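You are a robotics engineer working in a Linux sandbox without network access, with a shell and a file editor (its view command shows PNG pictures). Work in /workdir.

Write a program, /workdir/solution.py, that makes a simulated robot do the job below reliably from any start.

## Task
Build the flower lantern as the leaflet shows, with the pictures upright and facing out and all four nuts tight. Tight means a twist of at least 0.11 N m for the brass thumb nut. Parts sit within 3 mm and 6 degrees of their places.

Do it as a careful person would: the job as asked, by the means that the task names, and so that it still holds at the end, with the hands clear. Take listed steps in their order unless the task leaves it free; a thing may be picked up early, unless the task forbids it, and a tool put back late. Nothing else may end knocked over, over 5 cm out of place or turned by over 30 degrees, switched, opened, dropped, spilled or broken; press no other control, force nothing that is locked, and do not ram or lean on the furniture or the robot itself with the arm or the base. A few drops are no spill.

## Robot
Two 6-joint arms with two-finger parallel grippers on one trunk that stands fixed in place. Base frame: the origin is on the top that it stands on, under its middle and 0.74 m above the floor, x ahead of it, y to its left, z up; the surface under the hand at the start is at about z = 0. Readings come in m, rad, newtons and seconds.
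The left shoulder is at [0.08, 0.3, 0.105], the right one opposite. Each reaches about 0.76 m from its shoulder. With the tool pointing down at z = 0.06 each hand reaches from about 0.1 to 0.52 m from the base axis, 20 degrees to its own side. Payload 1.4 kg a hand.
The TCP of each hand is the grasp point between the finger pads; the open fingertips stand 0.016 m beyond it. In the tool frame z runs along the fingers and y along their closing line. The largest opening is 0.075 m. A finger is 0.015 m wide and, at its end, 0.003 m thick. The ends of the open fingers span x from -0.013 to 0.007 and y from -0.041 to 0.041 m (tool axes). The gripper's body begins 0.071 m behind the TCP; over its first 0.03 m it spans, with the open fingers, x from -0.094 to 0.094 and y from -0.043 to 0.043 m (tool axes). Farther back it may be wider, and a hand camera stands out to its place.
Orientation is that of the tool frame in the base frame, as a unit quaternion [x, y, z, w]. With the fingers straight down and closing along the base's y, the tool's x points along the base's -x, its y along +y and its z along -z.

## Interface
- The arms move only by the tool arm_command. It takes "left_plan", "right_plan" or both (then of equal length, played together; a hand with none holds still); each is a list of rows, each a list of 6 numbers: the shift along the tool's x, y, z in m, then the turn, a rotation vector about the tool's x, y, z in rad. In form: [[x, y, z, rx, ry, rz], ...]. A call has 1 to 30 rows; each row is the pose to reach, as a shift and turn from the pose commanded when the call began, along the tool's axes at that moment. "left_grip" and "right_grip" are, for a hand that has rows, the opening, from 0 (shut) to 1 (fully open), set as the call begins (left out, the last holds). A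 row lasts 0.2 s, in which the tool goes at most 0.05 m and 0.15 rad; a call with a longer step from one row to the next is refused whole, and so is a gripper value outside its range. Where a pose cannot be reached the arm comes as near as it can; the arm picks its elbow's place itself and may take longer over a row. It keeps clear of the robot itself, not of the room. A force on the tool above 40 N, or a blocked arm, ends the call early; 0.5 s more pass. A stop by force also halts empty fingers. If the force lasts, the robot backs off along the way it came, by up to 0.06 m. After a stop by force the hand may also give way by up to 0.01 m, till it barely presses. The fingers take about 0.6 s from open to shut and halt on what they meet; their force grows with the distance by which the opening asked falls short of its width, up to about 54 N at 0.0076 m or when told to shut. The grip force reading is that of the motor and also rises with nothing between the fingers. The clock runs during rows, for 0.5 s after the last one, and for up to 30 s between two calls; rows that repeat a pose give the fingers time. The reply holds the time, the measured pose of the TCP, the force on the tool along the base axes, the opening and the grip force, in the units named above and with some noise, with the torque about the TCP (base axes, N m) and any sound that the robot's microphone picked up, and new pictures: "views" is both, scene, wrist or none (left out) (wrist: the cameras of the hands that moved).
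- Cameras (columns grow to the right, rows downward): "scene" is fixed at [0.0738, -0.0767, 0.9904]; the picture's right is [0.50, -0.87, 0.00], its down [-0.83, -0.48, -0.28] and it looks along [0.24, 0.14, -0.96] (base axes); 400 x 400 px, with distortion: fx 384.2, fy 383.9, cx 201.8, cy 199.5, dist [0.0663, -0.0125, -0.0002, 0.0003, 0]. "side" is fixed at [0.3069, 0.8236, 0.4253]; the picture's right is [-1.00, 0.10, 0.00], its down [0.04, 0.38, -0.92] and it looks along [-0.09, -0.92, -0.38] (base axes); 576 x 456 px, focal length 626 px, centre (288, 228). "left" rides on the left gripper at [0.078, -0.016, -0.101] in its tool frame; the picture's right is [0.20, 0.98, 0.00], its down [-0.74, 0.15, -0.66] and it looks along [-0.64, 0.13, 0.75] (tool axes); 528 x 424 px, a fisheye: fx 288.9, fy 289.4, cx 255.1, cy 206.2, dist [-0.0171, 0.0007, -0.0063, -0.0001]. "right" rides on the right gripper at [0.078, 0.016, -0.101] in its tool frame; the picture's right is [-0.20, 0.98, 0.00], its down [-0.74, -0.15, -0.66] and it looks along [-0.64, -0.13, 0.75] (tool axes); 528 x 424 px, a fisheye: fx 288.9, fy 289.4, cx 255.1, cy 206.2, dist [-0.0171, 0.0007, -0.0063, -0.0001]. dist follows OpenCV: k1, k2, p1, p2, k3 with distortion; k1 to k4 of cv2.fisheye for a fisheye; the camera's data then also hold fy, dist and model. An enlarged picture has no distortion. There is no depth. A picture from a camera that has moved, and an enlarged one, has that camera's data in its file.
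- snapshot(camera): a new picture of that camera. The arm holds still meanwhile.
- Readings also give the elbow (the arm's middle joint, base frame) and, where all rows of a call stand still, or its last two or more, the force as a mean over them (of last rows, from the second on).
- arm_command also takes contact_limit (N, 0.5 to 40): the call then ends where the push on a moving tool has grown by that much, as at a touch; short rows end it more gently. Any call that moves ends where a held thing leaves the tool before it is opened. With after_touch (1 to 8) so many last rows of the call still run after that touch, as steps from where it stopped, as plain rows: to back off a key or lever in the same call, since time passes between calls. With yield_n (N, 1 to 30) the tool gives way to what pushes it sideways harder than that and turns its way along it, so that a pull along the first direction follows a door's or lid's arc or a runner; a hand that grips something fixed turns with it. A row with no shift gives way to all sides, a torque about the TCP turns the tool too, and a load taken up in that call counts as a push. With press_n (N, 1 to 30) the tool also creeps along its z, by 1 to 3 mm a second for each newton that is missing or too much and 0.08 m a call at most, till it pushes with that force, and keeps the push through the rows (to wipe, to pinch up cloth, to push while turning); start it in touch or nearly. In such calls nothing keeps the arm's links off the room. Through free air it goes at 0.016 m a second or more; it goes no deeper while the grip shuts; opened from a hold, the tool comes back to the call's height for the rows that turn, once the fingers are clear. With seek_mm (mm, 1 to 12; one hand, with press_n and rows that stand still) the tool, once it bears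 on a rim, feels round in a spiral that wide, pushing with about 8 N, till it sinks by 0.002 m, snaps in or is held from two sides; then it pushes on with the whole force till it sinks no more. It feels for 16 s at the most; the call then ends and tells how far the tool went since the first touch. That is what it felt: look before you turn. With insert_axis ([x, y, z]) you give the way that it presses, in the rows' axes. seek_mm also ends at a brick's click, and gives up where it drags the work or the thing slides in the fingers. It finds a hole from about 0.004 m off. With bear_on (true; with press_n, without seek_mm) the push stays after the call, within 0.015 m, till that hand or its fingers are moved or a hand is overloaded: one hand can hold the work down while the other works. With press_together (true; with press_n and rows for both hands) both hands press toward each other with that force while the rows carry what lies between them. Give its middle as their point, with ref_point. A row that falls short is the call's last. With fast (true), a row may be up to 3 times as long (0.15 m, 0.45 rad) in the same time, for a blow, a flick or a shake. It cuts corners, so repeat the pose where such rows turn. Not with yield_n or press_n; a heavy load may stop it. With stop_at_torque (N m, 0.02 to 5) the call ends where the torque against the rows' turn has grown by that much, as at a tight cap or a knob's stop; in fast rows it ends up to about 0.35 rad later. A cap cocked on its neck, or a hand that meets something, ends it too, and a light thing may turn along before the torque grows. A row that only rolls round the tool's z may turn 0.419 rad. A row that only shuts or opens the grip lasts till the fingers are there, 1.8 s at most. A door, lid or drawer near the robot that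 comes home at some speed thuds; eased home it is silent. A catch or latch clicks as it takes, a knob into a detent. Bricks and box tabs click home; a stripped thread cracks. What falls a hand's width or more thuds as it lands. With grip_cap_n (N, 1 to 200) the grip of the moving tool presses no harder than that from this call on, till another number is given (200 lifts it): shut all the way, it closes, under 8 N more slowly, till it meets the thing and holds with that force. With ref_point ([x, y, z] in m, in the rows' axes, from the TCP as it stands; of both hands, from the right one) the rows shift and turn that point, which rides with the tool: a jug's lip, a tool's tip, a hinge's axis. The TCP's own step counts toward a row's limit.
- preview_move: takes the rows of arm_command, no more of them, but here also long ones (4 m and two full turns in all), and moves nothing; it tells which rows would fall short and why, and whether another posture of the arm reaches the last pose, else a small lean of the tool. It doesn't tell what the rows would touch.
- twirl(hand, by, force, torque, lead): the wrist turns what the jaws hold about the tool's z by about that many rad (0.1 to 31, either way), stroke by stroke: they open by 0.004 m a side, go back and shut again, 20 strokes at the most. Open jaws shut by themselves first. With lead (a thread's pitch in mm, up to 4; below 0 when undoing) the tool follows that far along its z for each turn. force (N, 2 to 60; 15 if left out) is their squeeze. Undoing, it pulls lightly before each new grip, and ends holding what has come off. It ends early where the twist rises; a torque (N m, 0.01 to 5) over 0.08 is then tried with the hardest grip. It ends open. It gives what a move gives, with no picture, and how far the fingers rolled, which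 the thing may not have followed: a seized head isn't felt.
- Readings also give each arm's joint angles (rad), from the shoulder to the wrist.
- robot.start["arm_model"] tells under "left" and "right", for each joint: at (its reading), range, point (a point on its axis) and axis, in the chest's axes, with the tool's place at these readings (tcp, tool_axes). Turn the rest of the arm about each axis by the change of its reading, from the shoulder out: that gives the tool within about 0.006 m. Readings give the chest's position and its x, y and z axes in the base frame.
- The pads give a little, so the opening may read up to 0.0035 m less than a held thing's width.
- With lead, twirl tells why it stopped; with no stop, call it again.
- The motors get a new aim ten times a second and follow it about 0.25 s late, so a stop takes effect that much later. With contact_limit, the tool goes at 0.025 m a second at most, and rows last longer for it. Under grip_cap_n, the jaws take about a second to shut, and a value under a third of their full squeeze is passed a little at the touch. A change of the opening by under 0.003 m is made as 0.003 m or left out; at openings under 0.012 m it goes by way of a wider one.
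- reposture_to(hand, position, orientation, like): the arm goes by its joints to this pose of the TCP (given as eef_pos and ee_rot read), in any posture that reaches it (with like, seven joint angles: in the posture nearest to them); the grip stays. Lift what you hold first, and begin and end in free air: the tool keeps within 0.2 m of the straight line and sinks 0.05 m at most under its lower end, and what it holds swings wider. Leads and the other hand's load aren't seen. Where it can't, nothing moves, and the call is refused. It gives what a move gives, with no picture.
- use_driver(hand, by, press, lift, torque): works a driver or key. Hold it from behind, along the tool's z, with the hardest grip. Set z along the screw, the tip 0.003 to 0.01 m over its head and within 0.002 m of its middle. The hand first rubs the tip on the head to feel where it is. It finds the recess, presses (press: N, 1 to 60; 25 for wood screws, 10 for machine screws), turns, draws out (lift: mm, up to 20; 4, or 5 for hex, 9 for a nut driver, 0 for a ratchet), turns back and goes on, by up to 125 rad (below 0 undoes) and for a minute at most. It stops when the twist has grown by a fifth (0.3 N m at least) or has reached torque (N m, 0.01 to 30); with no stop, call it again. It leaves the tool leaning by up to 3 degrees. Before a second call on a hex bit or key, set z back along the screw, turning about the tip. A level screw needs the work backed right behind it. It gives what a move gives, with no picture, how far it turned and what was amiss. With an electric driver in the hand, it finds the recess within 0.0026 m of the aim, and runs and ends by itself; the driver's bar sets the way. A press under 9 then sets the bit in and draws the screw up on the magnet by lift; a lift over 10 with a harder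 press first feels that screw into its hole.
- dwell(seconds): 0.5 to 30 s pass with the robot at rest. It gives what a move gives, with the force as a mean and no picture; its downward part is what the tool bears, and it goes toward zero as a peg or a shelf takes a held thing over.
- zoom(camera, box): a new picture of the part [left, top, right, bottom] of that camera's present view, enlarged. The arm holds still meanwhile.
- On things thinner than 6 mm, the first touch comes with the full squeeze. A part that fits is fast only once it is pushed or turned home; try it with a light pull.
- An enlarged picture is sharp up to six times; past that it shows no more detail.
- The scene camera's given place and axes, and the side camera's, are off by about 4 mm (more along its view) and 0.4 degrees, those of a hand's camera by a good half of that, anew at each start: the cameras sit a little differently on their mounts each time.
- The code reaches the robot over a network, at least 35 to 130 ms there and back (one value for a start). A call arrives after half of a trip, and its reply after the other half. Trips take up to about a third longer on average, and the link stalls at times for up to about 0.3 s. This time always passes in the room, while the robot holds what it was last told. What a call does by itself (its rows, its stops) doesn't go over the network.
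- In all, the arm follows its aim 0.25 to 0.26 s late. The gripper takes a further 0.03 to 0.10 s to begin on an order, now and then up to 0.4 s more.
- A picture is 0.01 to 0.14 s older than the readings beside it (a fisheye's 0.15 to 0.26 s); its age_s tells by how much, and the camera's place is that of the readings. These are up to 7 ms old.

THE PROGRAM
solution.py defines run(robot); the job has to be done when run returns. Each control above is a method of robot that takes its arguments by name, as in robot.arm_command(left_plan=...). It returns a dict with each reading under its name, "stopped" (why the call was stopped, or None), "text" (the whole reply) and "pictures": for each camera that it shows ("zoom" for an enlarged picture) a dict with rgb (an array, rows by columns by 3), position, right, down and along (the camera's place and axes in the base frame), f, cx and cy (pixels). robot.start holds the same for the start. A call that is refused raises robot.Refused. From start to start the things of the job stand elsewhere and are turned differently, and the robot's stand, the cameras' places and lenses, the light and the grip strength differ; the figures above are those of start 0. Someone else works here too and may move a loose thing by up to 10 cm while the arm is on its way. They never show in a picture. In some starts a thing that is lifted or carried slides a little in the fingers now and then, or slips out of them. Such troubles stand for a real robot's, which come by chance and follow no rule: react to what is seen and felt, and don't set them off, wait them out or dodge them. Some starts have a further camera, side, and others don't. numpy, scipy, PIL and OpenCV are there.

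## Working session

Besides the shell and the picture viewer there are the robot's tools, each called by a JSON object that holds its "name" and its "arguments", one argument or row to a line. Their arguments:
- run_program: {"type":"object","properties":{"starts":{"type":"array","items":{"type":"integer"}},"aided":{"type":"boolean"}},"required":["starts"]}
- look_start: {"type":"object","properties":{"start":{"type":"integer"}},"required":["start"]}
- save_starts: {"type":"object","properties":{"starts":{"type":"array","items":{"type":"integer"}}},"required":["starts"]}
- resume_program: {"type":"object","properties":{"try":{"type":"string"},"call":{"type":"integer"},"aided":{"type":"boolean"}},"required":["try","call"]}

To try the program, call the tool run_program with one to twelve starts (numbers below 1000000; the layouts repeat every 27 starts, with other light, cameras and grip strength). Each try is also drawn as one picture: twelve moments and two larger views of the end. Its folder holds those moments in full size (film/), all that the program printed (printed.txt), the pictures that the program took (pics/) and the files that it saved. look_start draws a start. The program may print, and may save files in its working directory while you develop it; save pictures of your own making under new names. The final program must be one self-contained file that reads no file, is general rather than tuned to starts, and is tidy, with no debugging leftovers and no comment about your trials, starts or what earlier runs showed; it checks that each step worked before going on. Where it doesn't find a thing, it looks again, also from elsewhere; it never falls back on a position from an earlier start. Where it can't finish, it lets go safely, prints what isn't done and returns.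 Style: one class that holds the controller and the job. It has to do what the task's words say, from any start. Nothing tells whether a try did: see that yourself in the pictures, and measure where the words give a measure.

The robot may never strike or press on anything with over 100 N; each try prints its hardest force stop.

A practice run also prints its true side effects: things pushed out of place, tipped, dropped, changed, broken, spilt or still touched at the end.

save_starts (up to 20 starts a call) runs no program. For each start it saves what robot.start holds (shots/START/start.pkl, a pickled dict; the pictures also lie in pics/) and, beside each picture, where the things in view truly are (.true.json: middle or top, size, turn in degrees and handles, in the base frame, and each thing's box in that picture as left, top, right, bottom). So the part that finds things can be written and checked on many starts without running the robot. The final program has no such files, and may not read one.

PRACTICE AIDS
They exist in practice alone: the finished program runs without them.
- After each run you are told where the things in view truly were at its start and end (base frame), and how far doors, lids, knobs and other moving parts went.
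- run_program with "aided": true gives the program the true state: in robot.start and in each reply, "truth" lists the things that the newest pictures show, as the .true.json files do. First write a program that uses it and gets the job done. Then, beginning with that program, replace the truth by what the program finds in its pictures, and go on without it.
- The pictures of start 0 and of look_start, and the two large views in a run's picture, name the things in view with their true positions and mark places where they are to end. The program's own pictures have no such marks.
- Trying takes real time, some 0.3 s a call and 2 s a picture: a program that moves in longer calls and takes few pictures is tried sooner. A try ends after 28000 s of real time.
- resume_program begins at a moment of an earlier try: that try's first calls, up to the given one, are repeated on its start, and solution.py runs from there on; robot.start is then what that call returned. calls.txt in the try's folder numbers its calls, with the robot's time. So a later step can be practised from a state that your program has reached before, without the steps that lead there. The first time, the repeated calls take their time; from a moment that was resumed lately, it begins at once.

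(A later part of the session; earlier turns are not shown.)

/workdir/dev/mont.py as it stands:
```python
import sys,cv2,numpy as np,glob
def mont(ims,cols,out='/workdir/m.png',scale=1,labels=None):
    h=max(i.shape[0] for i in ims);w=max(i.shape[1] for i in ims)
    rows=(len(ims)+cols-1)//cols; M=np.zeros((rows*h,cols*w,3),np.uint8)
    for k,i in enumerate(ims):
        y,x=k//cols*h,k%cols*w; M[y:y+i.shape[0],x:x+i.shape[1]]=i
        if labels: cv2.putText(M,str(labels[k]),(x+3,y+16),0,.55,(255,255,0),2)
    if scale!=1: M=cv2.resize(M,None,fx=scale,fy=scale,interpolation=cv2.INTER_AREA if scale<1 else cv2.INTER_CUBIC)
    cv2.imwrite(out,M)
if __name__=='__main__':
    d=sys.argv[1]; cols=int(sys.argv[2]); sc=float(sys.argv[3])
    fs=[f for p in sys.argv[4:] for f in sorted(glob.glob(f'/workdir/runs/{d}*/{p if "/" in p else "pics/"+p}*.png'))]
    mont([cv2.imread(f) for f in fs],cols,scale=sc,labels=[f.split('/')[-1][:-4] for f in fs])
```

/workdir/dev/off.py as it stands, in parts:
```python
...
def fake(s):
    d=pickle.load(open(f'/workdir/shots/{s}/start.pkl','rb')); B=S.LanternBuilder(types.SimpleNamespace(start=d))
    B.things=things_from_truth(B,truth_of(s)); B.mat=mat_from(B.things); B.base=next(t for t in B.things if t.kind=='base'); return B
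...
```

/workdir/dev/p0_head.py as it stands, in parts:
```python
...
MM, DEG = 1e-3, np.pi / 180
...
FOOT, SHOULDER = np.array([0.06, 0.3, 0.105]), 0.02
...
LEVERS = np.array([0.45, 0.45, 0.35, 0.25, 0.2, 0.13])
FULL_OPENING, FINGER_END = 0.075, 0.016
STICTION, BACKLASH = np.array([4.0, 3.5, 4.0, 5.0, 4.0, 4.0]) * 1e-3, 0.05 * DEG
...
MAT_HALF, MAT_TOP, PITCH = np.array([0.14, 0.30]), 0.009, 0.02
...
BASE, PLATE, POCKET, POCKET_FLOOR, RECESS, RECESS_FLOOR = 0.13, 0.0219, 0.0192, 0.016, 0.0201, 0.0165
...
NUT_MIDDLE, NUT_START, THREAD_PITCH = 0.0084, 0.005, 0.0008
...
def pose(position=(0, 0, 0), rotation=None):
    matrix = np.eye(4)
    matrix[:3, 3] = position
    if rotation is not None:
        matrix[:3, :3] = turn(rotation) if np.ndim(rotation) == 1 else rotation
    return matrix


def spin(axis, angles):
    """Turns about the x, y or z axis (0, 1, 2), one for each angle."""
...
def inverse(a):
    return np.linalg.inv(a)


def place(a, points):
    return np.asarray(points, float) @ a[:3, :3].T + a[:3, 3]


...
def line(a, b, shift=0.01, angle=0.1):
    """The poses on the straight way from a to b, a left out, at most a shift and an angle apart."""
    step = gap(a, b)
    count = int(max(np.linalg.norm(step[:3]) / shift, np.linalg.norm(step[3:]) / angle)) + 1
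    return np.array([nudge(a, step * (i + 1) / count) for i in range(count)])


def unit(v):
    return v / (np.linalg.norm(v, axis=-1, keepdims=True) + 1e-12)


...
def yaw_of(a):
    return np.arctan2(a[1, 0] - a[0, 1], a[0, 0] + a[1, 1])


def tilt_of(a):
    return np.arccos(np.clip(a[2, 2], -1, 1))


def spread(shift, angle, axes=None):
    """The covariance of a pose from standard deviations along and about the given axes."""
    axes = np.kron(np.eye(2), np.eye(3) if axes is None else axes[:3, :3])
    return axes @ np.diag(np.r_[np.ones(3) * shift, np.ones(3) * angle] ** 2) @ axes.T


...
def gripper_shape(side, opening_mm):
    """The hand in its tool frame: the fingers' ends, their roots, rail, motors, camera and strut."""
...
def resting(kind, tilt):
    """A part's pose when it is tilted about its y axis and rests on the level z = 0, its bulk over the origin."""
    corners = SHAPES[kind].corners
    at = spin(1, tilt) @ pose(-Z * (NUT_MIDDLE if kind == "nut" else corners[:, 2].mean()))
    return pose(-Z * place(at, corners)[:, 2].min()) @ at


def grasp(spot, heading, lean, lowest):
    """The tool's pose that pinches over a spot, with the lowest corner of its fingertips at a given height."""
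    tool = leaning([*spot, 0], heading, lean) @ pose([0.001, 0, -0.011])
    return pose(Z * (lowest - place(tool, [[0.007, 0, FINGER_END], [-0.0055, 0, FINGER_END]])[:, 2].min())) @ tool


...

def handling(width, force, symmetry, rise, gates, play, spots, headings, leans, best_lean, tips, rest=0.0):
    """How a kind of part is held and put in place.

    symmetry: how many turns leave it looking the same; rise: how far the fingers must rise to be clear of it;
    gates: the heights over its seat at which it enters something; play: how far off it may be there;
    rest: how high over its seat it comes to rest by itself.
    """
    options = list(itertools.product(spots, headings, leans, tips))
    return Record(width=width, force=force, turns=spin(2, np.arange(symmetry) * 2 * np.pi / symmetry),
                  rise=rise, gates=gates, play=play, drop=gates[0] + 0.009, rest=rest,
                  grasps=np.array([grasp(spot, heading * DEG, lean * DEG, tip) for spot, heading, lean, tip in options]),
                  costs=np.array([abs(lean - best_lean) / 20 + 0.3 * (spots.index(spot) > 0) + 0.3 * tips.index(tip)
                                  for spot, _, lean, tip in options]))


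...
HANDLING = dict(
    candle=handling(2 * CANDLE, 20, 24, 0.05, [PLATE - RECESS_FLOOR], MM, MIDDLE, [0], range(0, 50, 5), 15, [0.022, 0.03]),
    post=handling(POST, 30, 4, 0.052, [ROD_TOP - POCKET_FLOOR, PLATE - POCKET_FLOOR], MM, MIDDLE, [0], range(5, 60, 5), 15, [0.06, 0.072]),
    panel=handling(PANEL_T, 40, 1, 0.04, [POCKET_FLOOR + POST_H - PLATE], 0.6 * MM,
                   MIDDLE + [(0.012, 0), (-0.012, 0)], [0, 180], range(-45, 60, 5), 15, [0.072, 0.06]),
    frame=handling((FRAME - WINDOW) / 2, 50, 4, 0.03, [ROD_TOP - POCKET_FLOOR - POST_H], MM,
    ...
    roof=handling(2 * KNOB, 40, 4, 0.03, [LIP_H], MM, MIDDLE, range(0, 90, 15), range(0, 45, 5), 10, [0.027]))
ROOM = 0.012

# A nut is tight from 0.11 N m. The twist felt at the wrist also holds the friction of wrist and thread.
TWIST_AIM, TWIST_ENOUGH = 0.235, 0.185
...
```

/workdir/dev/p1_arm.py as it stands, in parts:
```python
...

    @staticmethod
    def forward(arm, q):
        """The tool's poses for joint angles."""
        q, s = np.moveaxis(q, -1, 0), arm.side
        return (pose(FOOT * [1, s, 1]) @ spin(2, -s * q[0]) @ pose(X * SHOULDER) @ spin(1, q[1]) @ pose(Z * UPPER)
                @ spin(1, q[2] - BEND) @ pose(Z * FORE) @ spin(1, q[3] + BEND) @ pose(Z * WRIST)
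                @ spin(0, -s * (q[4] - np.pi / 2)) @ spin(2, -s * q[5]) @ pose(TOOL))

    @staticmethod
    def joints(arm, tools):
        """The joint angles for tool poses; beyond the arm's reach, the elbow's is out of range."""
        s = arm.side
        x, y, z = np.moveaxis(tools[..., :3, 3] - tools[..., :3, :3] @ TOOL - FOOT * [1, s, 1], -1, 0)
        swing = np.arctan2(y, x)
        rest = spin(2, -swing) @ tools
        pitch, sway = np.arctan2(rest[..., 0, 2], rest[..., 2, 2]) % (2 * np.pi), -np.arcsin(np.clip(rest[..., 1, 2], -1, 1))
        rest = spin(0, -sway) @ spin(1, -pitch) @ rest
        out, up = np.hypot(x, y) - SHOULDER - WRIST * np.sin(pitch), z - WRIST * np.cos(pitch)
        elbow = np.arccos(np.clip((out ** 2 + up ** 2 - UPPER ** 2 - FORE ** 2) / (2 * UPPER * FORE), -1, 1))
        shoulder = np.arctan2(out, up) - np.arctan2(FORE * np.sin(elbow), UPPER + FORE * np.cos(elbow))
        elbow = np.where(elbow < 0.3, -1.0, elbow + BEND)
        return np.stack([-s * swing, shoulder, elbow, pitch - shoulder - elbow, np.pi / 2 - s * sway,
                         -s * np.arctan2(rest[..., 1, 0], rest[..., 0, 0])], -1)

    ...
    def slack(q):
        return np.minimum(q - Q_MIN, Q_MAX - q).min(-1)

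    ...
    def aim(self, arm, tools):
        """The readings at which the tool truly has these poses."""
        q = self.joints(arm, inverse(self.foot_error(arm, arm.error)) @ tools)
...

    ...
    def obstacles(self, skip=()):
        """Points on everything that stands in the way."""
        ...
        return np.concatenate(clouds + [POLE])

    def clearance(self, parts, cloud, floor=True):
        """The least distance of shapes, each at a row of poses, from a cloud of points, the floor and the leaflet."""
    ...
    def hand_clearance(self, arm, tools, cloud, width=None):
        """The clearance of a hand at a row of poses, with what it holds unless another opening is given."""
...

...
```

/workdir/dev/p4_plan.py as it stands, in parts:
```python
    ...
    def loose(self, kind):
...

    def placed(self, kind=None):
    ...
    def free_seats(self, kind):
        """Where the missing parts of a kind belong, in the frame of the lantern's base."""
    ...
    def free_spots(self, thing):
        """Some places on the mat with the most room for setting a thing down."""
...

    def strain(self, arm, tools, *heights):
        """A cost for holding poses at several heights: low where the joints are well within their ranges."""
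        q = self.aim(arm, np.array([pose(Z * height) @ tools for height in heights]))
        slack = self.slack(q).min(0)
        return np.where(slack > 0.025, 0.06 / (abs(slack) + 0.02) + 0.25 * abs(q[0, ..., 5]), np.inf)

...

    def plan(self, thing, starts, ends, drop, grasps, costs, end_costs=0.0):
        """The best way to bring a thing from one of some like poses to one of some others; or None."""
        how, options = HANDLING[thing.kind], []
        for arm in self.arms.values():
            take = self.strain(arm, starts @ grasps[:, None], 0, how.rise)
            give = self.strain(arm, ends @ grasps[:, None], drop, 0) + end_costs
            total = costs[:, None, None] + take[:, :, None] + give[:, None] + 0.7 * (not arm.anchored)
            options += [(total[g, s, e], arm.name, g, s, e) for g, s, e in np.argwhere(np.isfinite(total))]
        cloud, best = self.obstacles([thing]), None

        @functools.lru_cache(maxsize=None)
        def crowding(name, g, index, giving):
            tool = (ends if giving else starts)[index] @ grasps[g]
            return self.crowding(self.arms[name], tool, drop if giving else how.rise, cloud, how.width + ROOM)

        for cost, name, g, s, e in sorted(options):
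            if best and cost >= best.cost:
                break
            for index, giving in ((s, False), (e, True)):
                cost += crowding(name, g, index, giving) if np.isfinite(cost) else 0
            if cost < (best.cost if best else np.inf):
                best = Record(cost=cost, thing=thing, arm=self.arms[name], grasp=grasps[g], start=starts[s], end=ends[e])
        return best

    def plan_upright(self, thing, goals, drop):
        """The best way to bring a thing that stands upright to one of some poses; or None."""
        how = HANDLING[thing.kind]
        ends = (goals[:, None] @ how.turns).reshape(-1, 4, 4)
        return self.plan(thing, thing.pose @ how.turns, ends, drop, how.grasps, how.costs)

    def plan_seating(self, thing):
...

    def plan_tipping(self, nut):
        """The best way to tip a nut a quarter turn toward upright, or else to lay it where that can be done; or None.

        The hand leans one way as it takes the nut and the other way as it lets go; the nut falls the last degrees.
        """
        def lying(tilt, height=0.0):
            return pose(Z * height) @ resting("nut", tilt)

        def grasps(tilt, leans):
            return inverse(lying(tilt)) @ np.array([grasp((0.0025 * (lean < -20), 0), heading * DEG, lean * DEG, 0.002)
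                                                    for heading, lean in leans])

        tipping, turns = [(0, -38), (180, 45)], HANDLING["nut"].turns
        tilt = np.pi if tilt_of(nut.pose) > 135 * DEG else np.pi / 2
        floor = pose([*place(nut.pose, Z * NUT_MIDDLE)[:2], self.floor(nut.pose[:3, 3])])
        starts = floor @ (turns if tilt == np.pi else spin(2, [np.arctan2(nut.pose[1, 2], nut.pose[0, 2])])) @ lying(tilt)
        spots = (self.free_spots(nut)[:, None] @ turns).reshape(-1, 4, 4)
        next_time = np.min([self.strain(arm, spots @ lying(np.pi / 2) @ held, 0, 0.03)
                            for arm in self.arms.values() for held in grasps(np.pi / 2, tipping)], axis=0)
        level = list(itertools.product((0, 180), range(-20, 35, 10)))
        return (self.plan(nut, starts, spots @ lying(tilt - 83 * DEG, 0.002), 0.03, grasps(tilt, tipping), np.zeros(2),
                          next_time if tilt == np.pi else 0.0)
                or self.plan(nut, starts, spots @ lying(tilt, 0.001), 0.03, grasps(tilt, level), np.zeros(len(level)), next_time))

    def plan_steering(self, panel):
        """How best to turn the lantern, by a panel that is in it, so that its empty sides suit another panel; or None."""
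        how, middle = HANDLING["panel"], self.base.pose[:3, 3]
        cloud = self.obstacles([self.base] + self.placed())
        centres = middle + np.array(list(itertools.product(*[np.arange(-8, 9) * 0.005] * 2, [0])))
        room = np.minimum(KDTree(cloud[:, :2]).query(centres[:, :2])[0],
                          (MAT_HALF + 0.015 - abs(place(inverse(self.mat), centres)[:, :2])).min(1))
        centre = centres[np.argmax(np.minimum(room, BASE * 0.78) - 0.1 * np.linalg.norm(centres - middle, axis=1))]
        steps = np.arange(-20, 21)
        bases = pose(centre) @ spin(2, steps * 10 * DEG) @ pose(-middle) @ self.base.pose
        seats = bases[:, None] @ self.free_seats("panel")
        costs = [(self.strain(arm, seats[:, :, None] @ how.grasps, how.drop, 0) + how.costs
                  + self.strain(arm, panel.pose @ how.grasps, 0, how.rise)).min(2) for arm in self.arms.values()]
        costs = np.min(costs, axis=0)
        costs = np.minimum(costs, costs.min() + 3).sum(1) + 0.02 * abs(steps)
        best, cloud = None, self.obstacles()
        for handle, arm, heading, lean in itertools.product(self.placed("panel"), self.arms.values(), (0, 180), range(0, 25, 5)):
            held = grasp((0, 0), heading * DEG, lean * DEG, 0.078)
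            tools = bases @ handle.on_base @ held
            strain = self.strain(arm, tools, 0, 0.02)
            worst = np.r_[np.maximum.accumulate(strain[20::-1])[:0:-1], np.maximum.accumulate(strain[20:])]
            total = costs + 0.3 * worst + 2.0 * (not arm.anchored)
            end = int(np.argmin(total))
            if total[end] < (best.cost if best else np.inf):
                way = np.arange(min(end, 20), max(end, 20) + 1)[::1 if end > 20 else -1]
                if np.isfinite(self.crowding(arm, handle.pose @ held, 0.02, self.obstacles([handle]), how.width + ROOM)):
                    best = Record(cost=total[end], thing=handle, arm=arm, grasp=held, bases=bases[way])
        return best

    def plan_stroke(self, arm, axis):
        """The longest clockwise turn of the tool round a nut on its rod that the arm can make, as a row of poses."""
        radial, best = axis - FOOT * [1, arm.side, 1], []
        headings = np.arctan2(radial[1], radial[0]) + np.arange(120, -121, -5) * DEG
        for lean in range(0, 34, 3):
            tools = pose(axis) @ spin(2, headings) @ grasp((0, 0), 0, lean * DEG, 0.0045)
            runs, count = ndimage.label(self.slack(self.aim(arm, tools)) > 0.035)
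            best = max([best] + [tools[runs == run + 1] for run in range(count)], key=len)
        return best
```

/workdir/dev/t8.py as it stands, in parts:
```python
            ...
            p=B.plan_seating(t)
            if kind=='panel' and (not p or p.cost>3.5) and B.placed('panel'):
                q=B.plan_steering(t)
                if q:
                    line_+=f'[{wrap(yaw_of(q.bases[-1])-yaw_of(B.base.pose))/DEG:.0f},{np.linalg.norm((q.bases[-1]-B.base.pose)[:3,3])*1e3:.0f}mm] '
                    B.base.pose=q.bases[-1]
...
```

View /workdir/m.png

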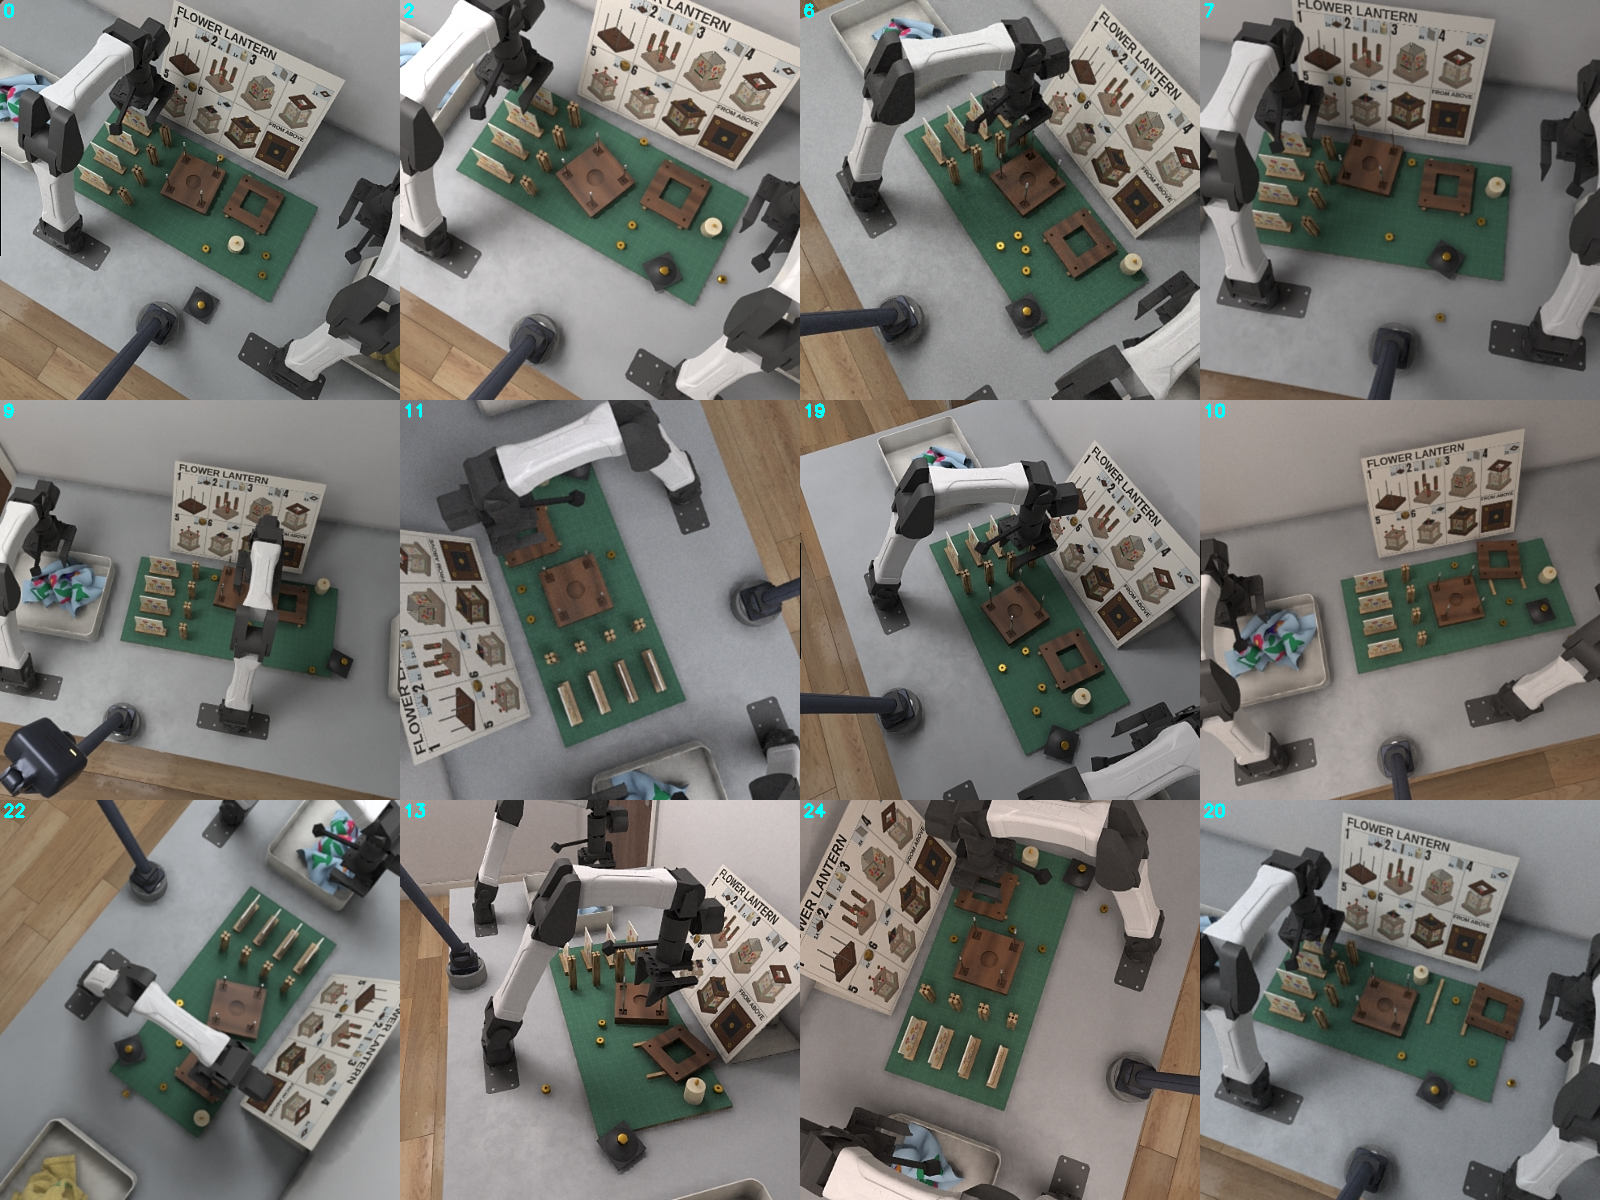

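```bash
cd /workdir/dev; cat > t11.py <<'E'
from off import *
for s in (2,19,20):
    B=fake(s); p=max(B.loose('panel'),key=lambda t:t.pose[0,3]); arm=B.arms['left']
    print(s,p.pose[:3,3],p.pose[:3,2])
    for pitch in (0,3,6,9):
      for tip in (.072,.06):
        row=[]
        for lean in (0,15,25,35):
            for hd in (0,180):
                G=grasp((0,0),hd*DEG,lean*DEG,tip); T=p.pose@pose(Z*tip,X*pitch*DEG)@pose(-Z*tip)@G
                row.append('%5.2f/%5.2f'%tuple(B.slack(B.aim(arm,pose(Z*h)@T)) for h in (0,.03)))
        print(pitch,tip,T[0,2].round(2),*row)
    if s==2: print(B.aim(arm,T))
E
python3 t11.py; python3 lay.py | grep -o "^ *[0-9]* \|fram[^|]*" | head -60 | tr '\n' ' ' | cut -c1-1500
```

```text
2 [0.46 0.28 0.01] [0.05 0.   1.  ]
0 0.072 -0.04  0.09/-0.04  0.10/-0.02  0.09/-0.04  0.05/-0.08  0.07/-0.06 -0.01/-0.14  0.03/-0.10 -0.08/-0.22
0 0.06 -0.04  0.14/ 0.02  0.15/ 0.03  0.14/ 0.01  0.10/-0.03  0.12/-0.00  0.05/-0.08  0.08/-0.04 -0.03/-0.16
3 0.072 0.0  0.18/ 0.05  0.19/ 0.06  0.18/ 0.05  0.14/ 0.01  0.16/ 0.03  0.08/-0.05  0.12/-0.01 -0.00/-0.13
3 0.06 0.0  0.23/ 0.10  0.24/ 0.12  0.23/ 0.10  0.19/ 0.06  0.21/ 0.08  0.13/ 0.01  0.17/ 0.04  0.05/-0.08
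6 0.072 0.04  0.26/ 0.14  0.27/ 0.15  0.26/ 0.14  0.22/ 0.10  0.24/ 0.12  0.16/ 0.04  0.20/ 0.08  0.08/-0.05
6 0.06 0.04  0.31/ 0.19  0.32/ 0.20  0.31/ 0.19  0.27/ 0.15  0.29/ 0.17  0.21/ 0.09  0.25/ 0.13  0.13/ 0.01
9 0.072 0.09  0.34/ 0.22  0.35/ 0.23  0.34/ 0.22  0.30/ 0.18  0.32/ 0.20  0.24/ 0.12  0.28/ 0.16  0.16/ 0.04
9 0.06 0.09  0.39/ 0.27  0.40/ 0.28  0.39/ 0.27  0.35/ 0.23  0.37/ 0.25  0.29/ 0.17  0.32/ 0.21  0.20/ 0.09
[0.23 0.51 1.36 1.33 2.19 1.86]
19 [0.46 0.33 0.01] [0.05 0.   1.  ]
0 0.072 -0.04  0.10/-0.02  0.09/-0.04  0.05/-0.08  0.09/-0.04 -0.01/-0.14  0.07/-0.06 -0.08/-0.22  0.03/-0.10
0 0.06 -0.04  0.15/ 0.03  0.14/ 0.02  0.10/-0.03  0.14/ 0.01  0.05/-0.08  0.12/-0.00 -0.03/-0.16  0.08/-0.04
3 0.072 0.0  0.19/ 0.06  0.18/ 0.05  0.14/ 0.01  0.18/ 0.05  0.08/-0.05  0.16/ 0.03 -0.00/-0.13  0.12/-0.01
3 0.06 0.0  0.24/ 0.12  0.23/ 0.10  0.19/ 0.06  0.23/ 0.10  0.13/ 0.01  0.21/ 0.08  0.05/-0.08  0.17/ 0.04
6 0.072 0.04  0.27/ 0.15  0.26/ 0.14  0.22/ 0.10  0.26/ 0.14  0.16/ 0.04  0.24/ 0.12  0.08/-0.05  0.20/ 0.08
6 0.06 0.04  0.32/ 0.20  0.31/ 0.19  0.27/ 0.15  0.31/ 0.19  0.21/ 0.09  0.29/ 0.17  0.13/ 0.01  0.25/ 0.13
9 0.072 0.09  0.35/ 0.23  0.34/ 0.22  0.30/ 0.18  0.34/ 0.22  0.24/ 0.12  0.32/ 0.20  0.16/ 0.04  0.28/ 0.16
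9 0.06 0.09  0.40/ 0.28  0.39/ 0.27  0.35/ 0.23  0.39/ 0.27  0.29/ 0.17  0.37/ 0.25  0.20/ 0.09  0.32/ 0.21
20 [0.46 0.33 0.01] [0.05 0.   1.  ]
0 0.072 -0.04  0.10/-0.02  0.09/-0.04  0.05/-0.08  0.09/-0.04 -0.01/-0.14  0.07/-0.06 -0.08/-0.22  0.03/-0.10
0 0.06 -0.04  0.15/ 0.03  0.14/ 0.02  0.10/-0.03  0.14/ 0.01  0.05/-0.08  0.12/-0.00 -0.03/-0.16  0.08/-0.04
3 0.072 0.0  0.19/ 0.06  0.18/ 0.05  0.14/ 0.01  0.18/ 0.05  0.08/-0.05  0.16/ 0.03 -0.00/-0.13  0.12/-0.01
3 0.06 0.0  0.24/ 0.12  0.23/ 0.10  0.19/ 0.06  0.23/ 0.10  0.13/ 0.01  0.21/ 0.08  0.05/-0.08  0.17/ 0.04
6 0.072 0.04  0.27/ 0.15  0.26/ 0.14  0.22/ 0.10  0.26/ 0.14  0.16/ 0.04  0.24/ 0.12  0.08/-0.05  0.20/ 0.08
6 0.06 0.04  0.32/ 0.20  0.31/ 0.19  0.27/ 0.15  0.31/ 0.19  0.21/ 0.09  0.29/ 0.17  0.13/ 0.01  0.25/ 0.13
9 0.072 0.09  0.35/ 0.23  0.34/ 0.22  0.30/ 0.18  0.34/ 0.22  0.24/ 0.12  0.32/ 0.20  0.16/ 0.04  0.28/ 0.16
9 0.06 0.09  0.40/ 0.28  0.39/ 0.27  0.35/ 0.23  0.39/ 0.27  0.29/ 0.17  0.37/ 0.25  0.20/ 0.09  0.32/ 0.21
python3.13: can't open file '/workdir/dev/lay.py': [Errno 2] No such file or directory
```

```bash
cd /workdir/dev; python3 - <<'E'
s=open('p4_plan.py').read()
a=s.index("    def strain("); b=s.index("    def plan(")
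s=s[:a]+'''    @staticmethod
    def above(arm, tools, height):
        """Poses over some others, the fingertips straight up, the hand leaning outward as the wrist needs it."""
        tips = tools[..., :3, 3] + tools[..., :3, 2] * FINGER_END
        outward = unit((tips - FOOT * [1, arm.side, 1]) * [1, 1, 0])
        lean = Rotation.from_rotvec(np.cross(outward, Z).reshape(-1, 3) * 2.0 * height).as_matrix().reshape(*tips.shape, 3)
        raised = tools.copy()
        raised[..., :3, :3] = lean @ tools[..., :3, :3]
        raised[..., :3, 3] = tips + Z * height - raised[..., :3, 2] * FINGER_END
        return raised

    def strain(self, arm, tools, rise=0.0, drop=0.0):
        """A cost for coming down to poses, empty or with a part: low where the joints are well within their ranges."""
        q = self.aim(arm, np.array([tools, self.above(arm, pose(Z * drop) @ tools, rise)]))
        slack = self.slack(q).min(0)
        return np.where(slack > 0.025, 0.06 / (abs(slack) + 0.02) + 0.25 * abs(q[0, ..., 5]), np.inf)

    def crowding(self, arm, tool, top, cloud, width):
        """A cost for how near an open hand comes to things between two poses."""
        room = self.hand_clearance(arm, np.r_[[tool], line(tool, top, 0.012)], cloud, width)
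        return max(0.0, 0.006 / room - 0.75) if room > 0.002 else np.inf

'''+s[b:]
s=s.replace("starts @ grasps[:, None], 0, how.rise)","starts @ grasps[:, None], how.rise) + start_costs")
s=s.replace("ends @ grasps[:, None], drop, 0)","ends @ grasps[:, None], drop=drop)")
s=s.replace("grasps, costs, end_costs=0.0)","grasps, costs, start_costs=0.0, end_costs=0.0)")
s=s.replace('''            tool = (ends if giving else starts)[index] @ grasps[g]
            return self.crowding(self.arms[name], tool, drop if giving else how.rise, cloud, how.width + ROOM)
''','''            arm, tool = self.arms[name], (ends if giving else starts)[index] @ grasps[g]
            if giving:
                return self.crowding(arm, tool, pose(Z * drop) @ tool, cloud, how.width + ROOM)
            return self.crowding(arm, tool, self.above(arm, tool, how.rise), cloud, how.gape)
''')
s=s.replace('''        return self.plan(thing, thing.pose @ how.turns, ends, drop, how.grasps, how.costs)
''','''        starts = (level(thing.pose) if thing.kind == "panel" else thing.pose) @ how.turns
        plan = self.plan(thing, starts, ends, drop, how.grasps, how.costs)
        if thing.kind == "nut" and (not plan or plan.cost > 3.5):
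            askew = [pose(Z * (NUT_MIDDLE + MM), X * angle * DEG) @ pose(-Z * NUT_MIDDLE) for angle in (0, 7, -7, 14, -14)]
            plan = self.plan(thing, np.concatenate([starts @ tilt for tilt in askew]), ends, drop, how.grasps, how.costs,
                             np.repeat([0, 0.7, 0.7, 1.6, 1.6], len(starts)))
        return plan
''')
s=s.replace("@ held, 0, 0.03)","@ held, 0.03)").replace("np.zeros(2),\n                          next_time if","np.zeros(2),\n                          end_costs=next_time if").replace("np.zeros(len(level)), next_time)","np.zeros(len(plain)),\n                             end_costs=next_time)").replace("level = list(","plain = list(").replace("grasps(tilt, level)","grasps(tilt, plain)")
s=s.replace("@ how.grasps, how.drop, 0)","@ how.grasps, drop=how.drop)").replace("panel.pose @ how.grasps, 0, how.rise)","level(panel.pose) @ how.grasps, how.rise)").replace("self.strain(arm, tools, 0, 0.02)","self.strain(arm, tools, 0.025)")
s=s.replace('''                if np.isfinite(self.crowding(arm, handle.pose @ held, 0.02, self.obstacles([handle]), how.width + ROOM)):''','''                if self.hand_clearance(arm, tools[20:21], self.obstacles([handle]), how.width + ROOM) > 0.003:''').replace("        best, cloud = None, self.obstacles()\n","        best = None\n")
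open('p4_plan.py','w').write(s)
s=open('p0_head.py').read()
s=s.replace('''def spread(''','''def level(a):
    return pose(a[:3, 3], Z * yaw_of(a))


def spread(''')
s=s.replace("tips, rest=0.0):","tips, rest=0.0, room=ROOM):").replace("rest=rest,","rest=rest, gape=width + room,")
s=s.replace("range(-45, 60, 5), 15, [0.072, 0.06]),","range(-45, 60, 5), 15, [0.072, 0.06], room=0.022),")
s=s.replace("ROOM = 0.012\n\n#","\n#").replace("FULL_OPENING, FINGER_END = 0.075, 0.016","FULL_OPENING, FINGER_END, ROOM = 0.075, 0.016, 0.012")
s=s.replace("rest: how high over its seat it comes to rest by itself.","rest: how high over its seat it comes to rest by itself; room: how much wider the fingers open to take it.")
open('p0_head.py','w').write(s)
E
python3 t8.py 0 2 6 7 9 10 11 18 19 20 24 1
```

```text
 0 pane:l20/1.8 l20/2.1 l25/2.2 l30/2.6  fram:l10/1.1  nut:l10/2.2(240,90) l10/2.4(160,140) l10/2.4(160,-5) XX[0.44 0.08](140,110)  roof:l15/0.8  5.1
 2 pane:l25/1.7 l20/1.6 [70,0mm] l25/1.4 l20/1.8  fram:l15/1.4  nut:l10/2.2(160,70) tipr97/1.6 tipl7/1.4 l10/2.6(170,140) l20/2.7(140,70) r20/2.8(140,140)  roof:l20/1.0  3.8
 6 pane:l25/1.7 l25/2.2 l25/2.5 [60,10mm] l25/1.6  fram:l15/1.2  nut:l10/2.2(160,-5) l10/2.4(160,110) l20/2.7(140,-5) l20/2.8(130,90)  roof:l20/0.9  2.6
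 7 pane:l20/1.8 l25/2.0 l35/3.6 [70,35mm] l20/1.3  fram:l10/1.0  nut:l10/2.1(240,-5) l10/2.3(240,120) l15/2.6(150,-5) r40/4.5(150,110)  roof:l15/0.8  3.7
 9 pane:r25/1.1 [-60,20mm] r20/1.0 [-90,0mm] r20/1.1 [-90,0mm] r25/1.3  fram:r15/1.2  nut:r10/2.1(-5,240) r10/2.4(-5,160) r45/3.3(-5,150) XX[ 0.47 -0.17](-5,140)  roof:r15/0.7  3.4
10 pane:r20/1.0 [-70,5mm] r20/0.9 [-140,0mm] r25/1.5 r30/1.7  fram:r5/0.9  nut:tipr97/1.8 tipl90/1.9 tipl90/1.9 tipl90/1.9 XX[ 0.25 -0.17](-5,240) r10/2.3(-5,240) r10/2.3(-5,240) r20/3.7(-5,150)  roof:r10/0.6  4.9
11 pane:r25/1.2 l45/2.3 [-140,5mm] r25/1.1 l45/2.4  fram:r10/0.8  nut:r10/2.4(90,240) r10/2.3(-5,240) r10/3.0(110,150) l45/4.4(-5,150)  roof:r15/0.7  3.4
18 pane:l20/1.3 l20/1.5 [70,0mm] l20/1.3 l20/1.6  fram:l10/1.1  nut:l10/2.1(240,30) tipr97/1.6 tipl7/1.5 r35/3.2(150,140) l15/2.6(240,130) l20/2.7(150,60)  roof:l15/0.8  3.5
19 pane:l25/1.8 l20/1.9 l25/2.4 l30/2.5  fram:l10/1.2  nut:l10/2.3(240,90) l10/2.4(160,130) l10/2.4(160,-5) r40/3.4(140,90)  roof:l30/1.3  3.7
20 pane:l20/1.6 l25/2.1 l25/2.3 l35/3.4  fram:r25/3.9  nut:l10/2.3(240,80) tipr97/1.6 tipl7/1.4 l15/2.7(160,130) l20/2.5(140,100) l20/2.7(150,-5)  roof:l15/0.8  3.2
24 pane:r25/1.2 l45/2.4 [-140,22mm] r25/1.3 l45/2.3  fram:r10/0.8  nut:r10/2.1(110,240) r10/2.5(-5,230) r45/4.0(110,150) r20/3.9(-5,140)  roof:r15/0.7  4.1
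 1 pane:r25/1.0 [-90,16mm] r20/1.0 [-90,0mm] r20/1.1 [-80,0mm] r25/1.2  fram:r10/0.9  nut:r10/2.1(-5,240) r10/2.4(-5,160) r15/2.9(-5,150) r20/2.8(-5,140)  roof:r15/0.8  2.4
```

```bash
cd /workdir/dev; python3 - <<'E'
s=open('p4_plan.py').read()
s=s.replace("0.25 * abs(q[0, ..., 5]), np.inf)","0.25 * abs(q[0, ..., 5]) + 0.4 * (not arm.anchored), np.inf)").replace(" + 0.7 * (not arm.anchored)","")
a=s.index("    def plan_tipping("); b=s.index("    def plan_stroke(")
s=s[:a]+'''    def plan_tipping(self, nut):
        """The best way to tip a nut a quarter turn toward upright, or else to lay it where that can be done; or None.

        The hand leans one way as it takes the nut and the other way as it lets go; the nut falls the last degrees.
        """
        def grasps(tilt, leans):
            return inverse(resting("nut", tilt)) @ np.array([
                grasp((0.0025 * (lean < -20), 0), heading * DEG, lean * DEG, 0.002) for heading, lean in leans])

        how, cloud = HANDLING["nut"], self.obstacles([nut])
        tipping, plain = [(0, -38), (180, 45)], list(itertools.product((0, 180), range(-20, 35, 10)))
        tilt = np.pi if tilt_of(nut.pose) > 135 * DEG else np.pi / 2
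        floor = pose([*place(nut.pose, Z * NUT_MIDDLE)[:2], self.floor(nut.pose[:3, 3])])
        headings = how.turns if tilt == np.pi else spin(2, [np.arctan2(nut.pose[1, 2], nut.pose[0, 2])])
        starts, spots = floor @ headings @ resting("nut", tilt), (self.free_spots(nut)[:, None] @ how.turns).reshape(-1, 4, 4)
        next_time = np.full(len(spots), np.inf)
        for arm, held in itertools.product(self.arms.values(), grasps(np.pi / 2, tipping)):
            tools = spots @ resting("nut", np.pi / 2) @ held
            costs = self.strain(arm, tools, how.rise)
            for i in np.flatnonzero(costs < np.minimum(next_time, 2)):
                if self.clearance([(gripper_shape(arm.side, 40), tools[i:i + 1])], cloud, floor=False) > 0.012:
                    next_time[i] = costs[i]
        return (self.plan(nut, starts, pose(Z * 0.002) @ spots @ resting("nut", tilt - 83 * DEG), 0.03, grasps(tilt, tipping),
                          np.zeros(2), end_costs=next_time if tilt == np.pi else 0.0)
                or self.plan(nut, starts, spots @ resting("nut", tilt), 0.03, grasps(tilt, plain), np.zeros(len(plain)),
                             end_costs=next_time))

    def plan_steering(self, part):
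        """How best to move the lantern, by a part of it, so that it suits the next part; or None.

        For a panel it is turned till its empty sides can be reached; from any other part it is drawn away.
        """
        middle, turning = self.base.pose[:3, 3], part.kind == "panel"
        centres = middle + np.array(list(itertools.product(*[np.arange(-10, 11) * 0.005] * 2, [0])))
        room = np.minimum(KDTree(self.obstacles([self.base, *self.placed()] + [part] * (not turning))[:, :2]).query(centres[:, :2])[0],
                          (MAT_HALF + 0.02 - abs(place(inverse(self.mat), centres)[:, :2])).min(1))
        merit = -0.07 * centres[:, 0] if turning else 0.4 * np.linalg.norm(centres - part.pose[:3, 3], axis=1)
        centre = centres[np.argmax(np.minimum(room, 0.78 * BASE) + merit - 0.05 * np.linalg.norm(centres - middle, axis=1))]
        half = 20 * turning
        bases = pose(centre) @ spin(2, np.arange(-half, half + 1) * 10 * DEG) @ pose(-middle) @ self.base.pose
        costs = 0.02 * abs(np.arange(-half, half + 1))
        if turning:
            how = HANDLING["panel"]
            tools = bases[:, None, None] @ self.free_seats("panel")[:, None] @ how.grasps
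            seating = np.min([(self.strain(arm, tools, drop=how.drop) + self.strain(arm, level(part.pose) @ how.grasps, how.rise)
                               + how.costs).min(2) for arm in self.arms.values()], axis=0)
            costs = costs + np.minimum(seating, seating.min() + 4).sum(1)
        best = None
        for handle, arm in itertools.product(self.placed("frame") or self.placed("panel") or self.placed("post"), self.arms.values()):
            how, cloud = HANDLING[handle.kind], self.obstacles([handle])
            grasps = (how.turns[:, None] @ how.grasps).reshape(-1, 4, 4)
            strain = self.strain(arm, bases[:, None] @ handle.on_base @ grasps, how.rise)
            strain[half] = np.maximum(strain[half], self.strain(arm, handle.pose @ grasps, how.rise))
            worst = np.r_[np.maximum.accumulate(strain[half::-1])[:0:-1], np.maximum.accumulate(strain[half:])]
            total = costs[:, None] + 0.4 * worst + 1.5 * (not arm.anchored)
            for g in np.argsort(total.min(0)):
                end, tool = np.argmin(total[:, g]), handle.pose @ grasps[g]
                if total[end, g] >= (best.cost if best else np.inf):
                    break
                cost = total[end, g] + self.crowding(arm, tool, self.above(arm, tool, how.rise), cloud, how.gape)
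                if cost < (best.cost if best else np.inf):
                    best = Record(cost=cost, thing=handle, arm=arm, grasp=grasps[g], start=handle.pose,
                                  bases=bases[np.linspace(half, end, abs(end - half) + 1).round().astype(int)])
        return best

'''+s[b:]
open('p4_plan.py','w').write(s)
s=open('t8.py').read()
s=s.replace("if kind=='panel' and (not p or p.cost>3.5) and B.placed('panel'):","if (not p or p.cost>(3.5 if kind=='panel' else 4.3)) and B.placed(kind if kind=='panel' else 'frame'):").replace("line_+=f'[{wrap","line_+=f'[{q.arm.name[0]}{lean(q.grasp)} {wrap")
open('t8.py','w').write(s)
E
python3 t8.py | sed 's/([-0-9,]*)//g'
```

```text
 0 pane:l20/1.8 l20/2.1 l25/2.2 l30/2.6  fram:l10/1.1  nut:l10/2.2 l10/2.4 l10/2.4 [r40 0,52mm] l10/2.7  roof:l10/0.7  8.0
 1 pane:r25/1.0 [r5 -130,16mm] r30/1.5 r30/2.1 [r30 -130,0mm] r25/1.2  fram:r10/0.9  nut:r10/2.1 r10/2.4 r15/2.9 r20/2.8  roof:r15/0.8  3.6
 2 pane:l25/1.7 l20/1.6 [r35 70,50mm] l20/1.3 l20/1.7  fram:r20/1.2  nut:l10/2.1 tipr97/1.6 tipl7/1.4 l45/3.8 r45/3.3 l20/2.7  roof:l15/0.9  6.3
 3 pane:l20/1.8 l20/2.1 l25/2.1 l30/2.5  fram:l5/1.1  nut:l10/2.2 l45/3.8 l10/2.3 r25/4.0  roof:l15/0.7  6.4
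 4 pane:l20/2.0 l20/1.9 l25/1.9 l25/2.5  fram:l5/1.0  nut:l10/2.3 l10/2.3 l10/2.5 l20/2.5  roof:l10/0.6  4.6
 5 pane:l20/1.8 l20/2.1 l25/2.1 l30/2.5  fram:l15/1.3  nut:l10/2.3 l10/3.3 l10/2.3 r25/2.8  roof:l15/0.8  6.2
 6 pane:l25/1.7 l25/2.2 l25/2.5 [r40 60,32mm] l20/1.4  fram:l10/1.1  nut:l10/2.1 l10/2.3 l15/2.6 r40/3.2  roof:l15/0.8  3.2
 7 pane:l20/1.8 l25/2.0 [r40 60,51mm] l20/1.3 l20/1.4  fram:l10/1.0  nut:l10/2.1 l10/2.2 l20/2.6 r20/3.0  roof:l15/0.8  3.2
 8 pane:r20/1.0 [r15 -60,50mm] r20/1.0 [r10 -100,11mm] r20/1.0 l55/3.1  fram:r5/0.7  nut:r10/2.1 r10/3.4 r10/2.3 r10/2.4  roof:r10/0.6  5.3
 9 pane:r25/1.1 [r0 -110,20mm] r30/1.5 r30/1.9 [r30 -120,71mm] r25/1.2  fram:r10/0.8  nut:r10/2.1 r10/2.3 [r40 0,11mm] XX[ 0.34 -0.3 ] r10/3.7  roof:r10/0.7  6.5
10 pane:r20/1.0 [r15 -70,50mm] r20/0.9 [r15 -90,5mm] r20/1.0 l55/3.1  fram:r10/0.7  nut:tipr97/2.4 tipr7/2.1 r10/2.1 r0/3.6 r10/2.3 r10/2.5  roof:r10/0.6  6.1
11 pane:r25/1.2 l45/2.3 [r10 -160,7mm] r25/1.1 l40/2.1  fram:r10/0.8  nut:r10/2.5 r10/2.2 r10/3.2 r15/3.1  roof:r15/0.6  2.8
12 pane:l20/1.7 l20/2.1 l20/2.1 l30/2.4  fram:l5/1.0  nut:l10/2.2 l10/2.2 r20/2.9 l10/2.5  roof:l10/0.6  3.7
13 pane:r25/1.4 r30/2.2 [r0 -180,10mm] r25/1.4 r30/2.2  fram:r10/1.1  nut:r10/2.3 r10/2.4 r45/3.4 r15/2.7  roof:r15/0.7  3.8
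14 pane:r25/1.1 [r0 -120,11mm] r30/1.5 r30/2.0 [r30 -130,0mm] r25/1.3  fram:r15/1.2  nut:r10/2.1 r10/2.5 r15/2.7 r45/3.8  roof:r15/0.9  3.3
16 pane:r20/0.9 [r0 -130,52mm] r25/1.5 r25/2.1 [r15 -130,0mm] r20/1.2  fram:r5/0.7  nut:r10/2.1 r-10/3.7 r10/2.4 r10/2.6  roof:r10/0.6  4.7
17 pane:l20/2.2 l20/1.7 l25/1.9 l30/2.9  fram:l5/1.2  nut:l10/2.2 l10/2.3 l10/2.3 l20/2.7  roof:l15/0.7  3.3
18 pane:l20/1.3 l20/1.5 [l10 70,15mm] l20/1.3 l20/1.6  fram:l10/1.0  nut:l10/2.1 tipr97/1.6 tipl7/1.5 l10/2.2 l15/2.6 l20/2.7  roof:l10/0.7  4.5
19 pane:l25/1.8 l20/1.9 l25/2.4 l30/2.5  fram:l10/1.2  nut:l10/2.3 l10/2.4 l10/2.4 r40/3.4  roof:l30/1.3  3.5
20 pane:l20/1.6 l25/2.1 l25/2.3 l35/3.4  fram:r25/3.9  nut:l10/2.3 tipr97/1.6 tipl7/1.4 l15/2.7 l20/2.5 l20/2.7  roof:l15/0.8  3.5
21 pane:r20/1.0 [r15 -70,50mm] r20/0.9 [r15 -90,5mm] r20/1.0 l55/3.1  fram:r5/0.6  nut:r10/2.1 r10/3.4 r10/2.3 r10/2.5  roof:r10/0.6  4.4
22 pane:r25/1.0 l45/2.2 [r10 -170,51mm] r25/1.1 l40/1.8  fram:r10/0.8  nut:r10/2.4 tipr7/1.7 r10/3.6 r15/2.5 r15/2.6  roof:r15/0.7  4.9
23 pane:r20/1.0 [r10 -70,54mm] r20/0.9 l50/3.1 [r0 -170,5mm] r25/1.3  fram:r5/0.7  nut:r10/2.1 r10/2.3 r-10/3.7 r10/2.3  roof:r10/0.6  3.9
24 pane:r25/1.2 l45/2.4 [r30 -140,40mm] r25/1.1 l40/2.1  fram:r10/0.8  nut:r10/2.1 r10/2.6 r-10/3.9 r15/2.8  roof:r15/0.7  3.1
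25 pane:l20/1.7 l20/1.5 [r45 -60,0mm] l20/1.2 l20/1.5  fram:l5/0.9  nut:l10/2.1 l10/2.3 r15/2.5 l10/2.6  roof:l10/0.6  3.3
26 pane:r20/1.0 [r15 -70,50mm] r20/0.9 [r10 -90,35mm] r20/1.0 [r15 -80,0mm] r25/1.2  fram:r5/0.7  nut:r10/2.1 r10/3.3 r10/2.3 r10/2.4  roof:r10/0.7  4.3
```

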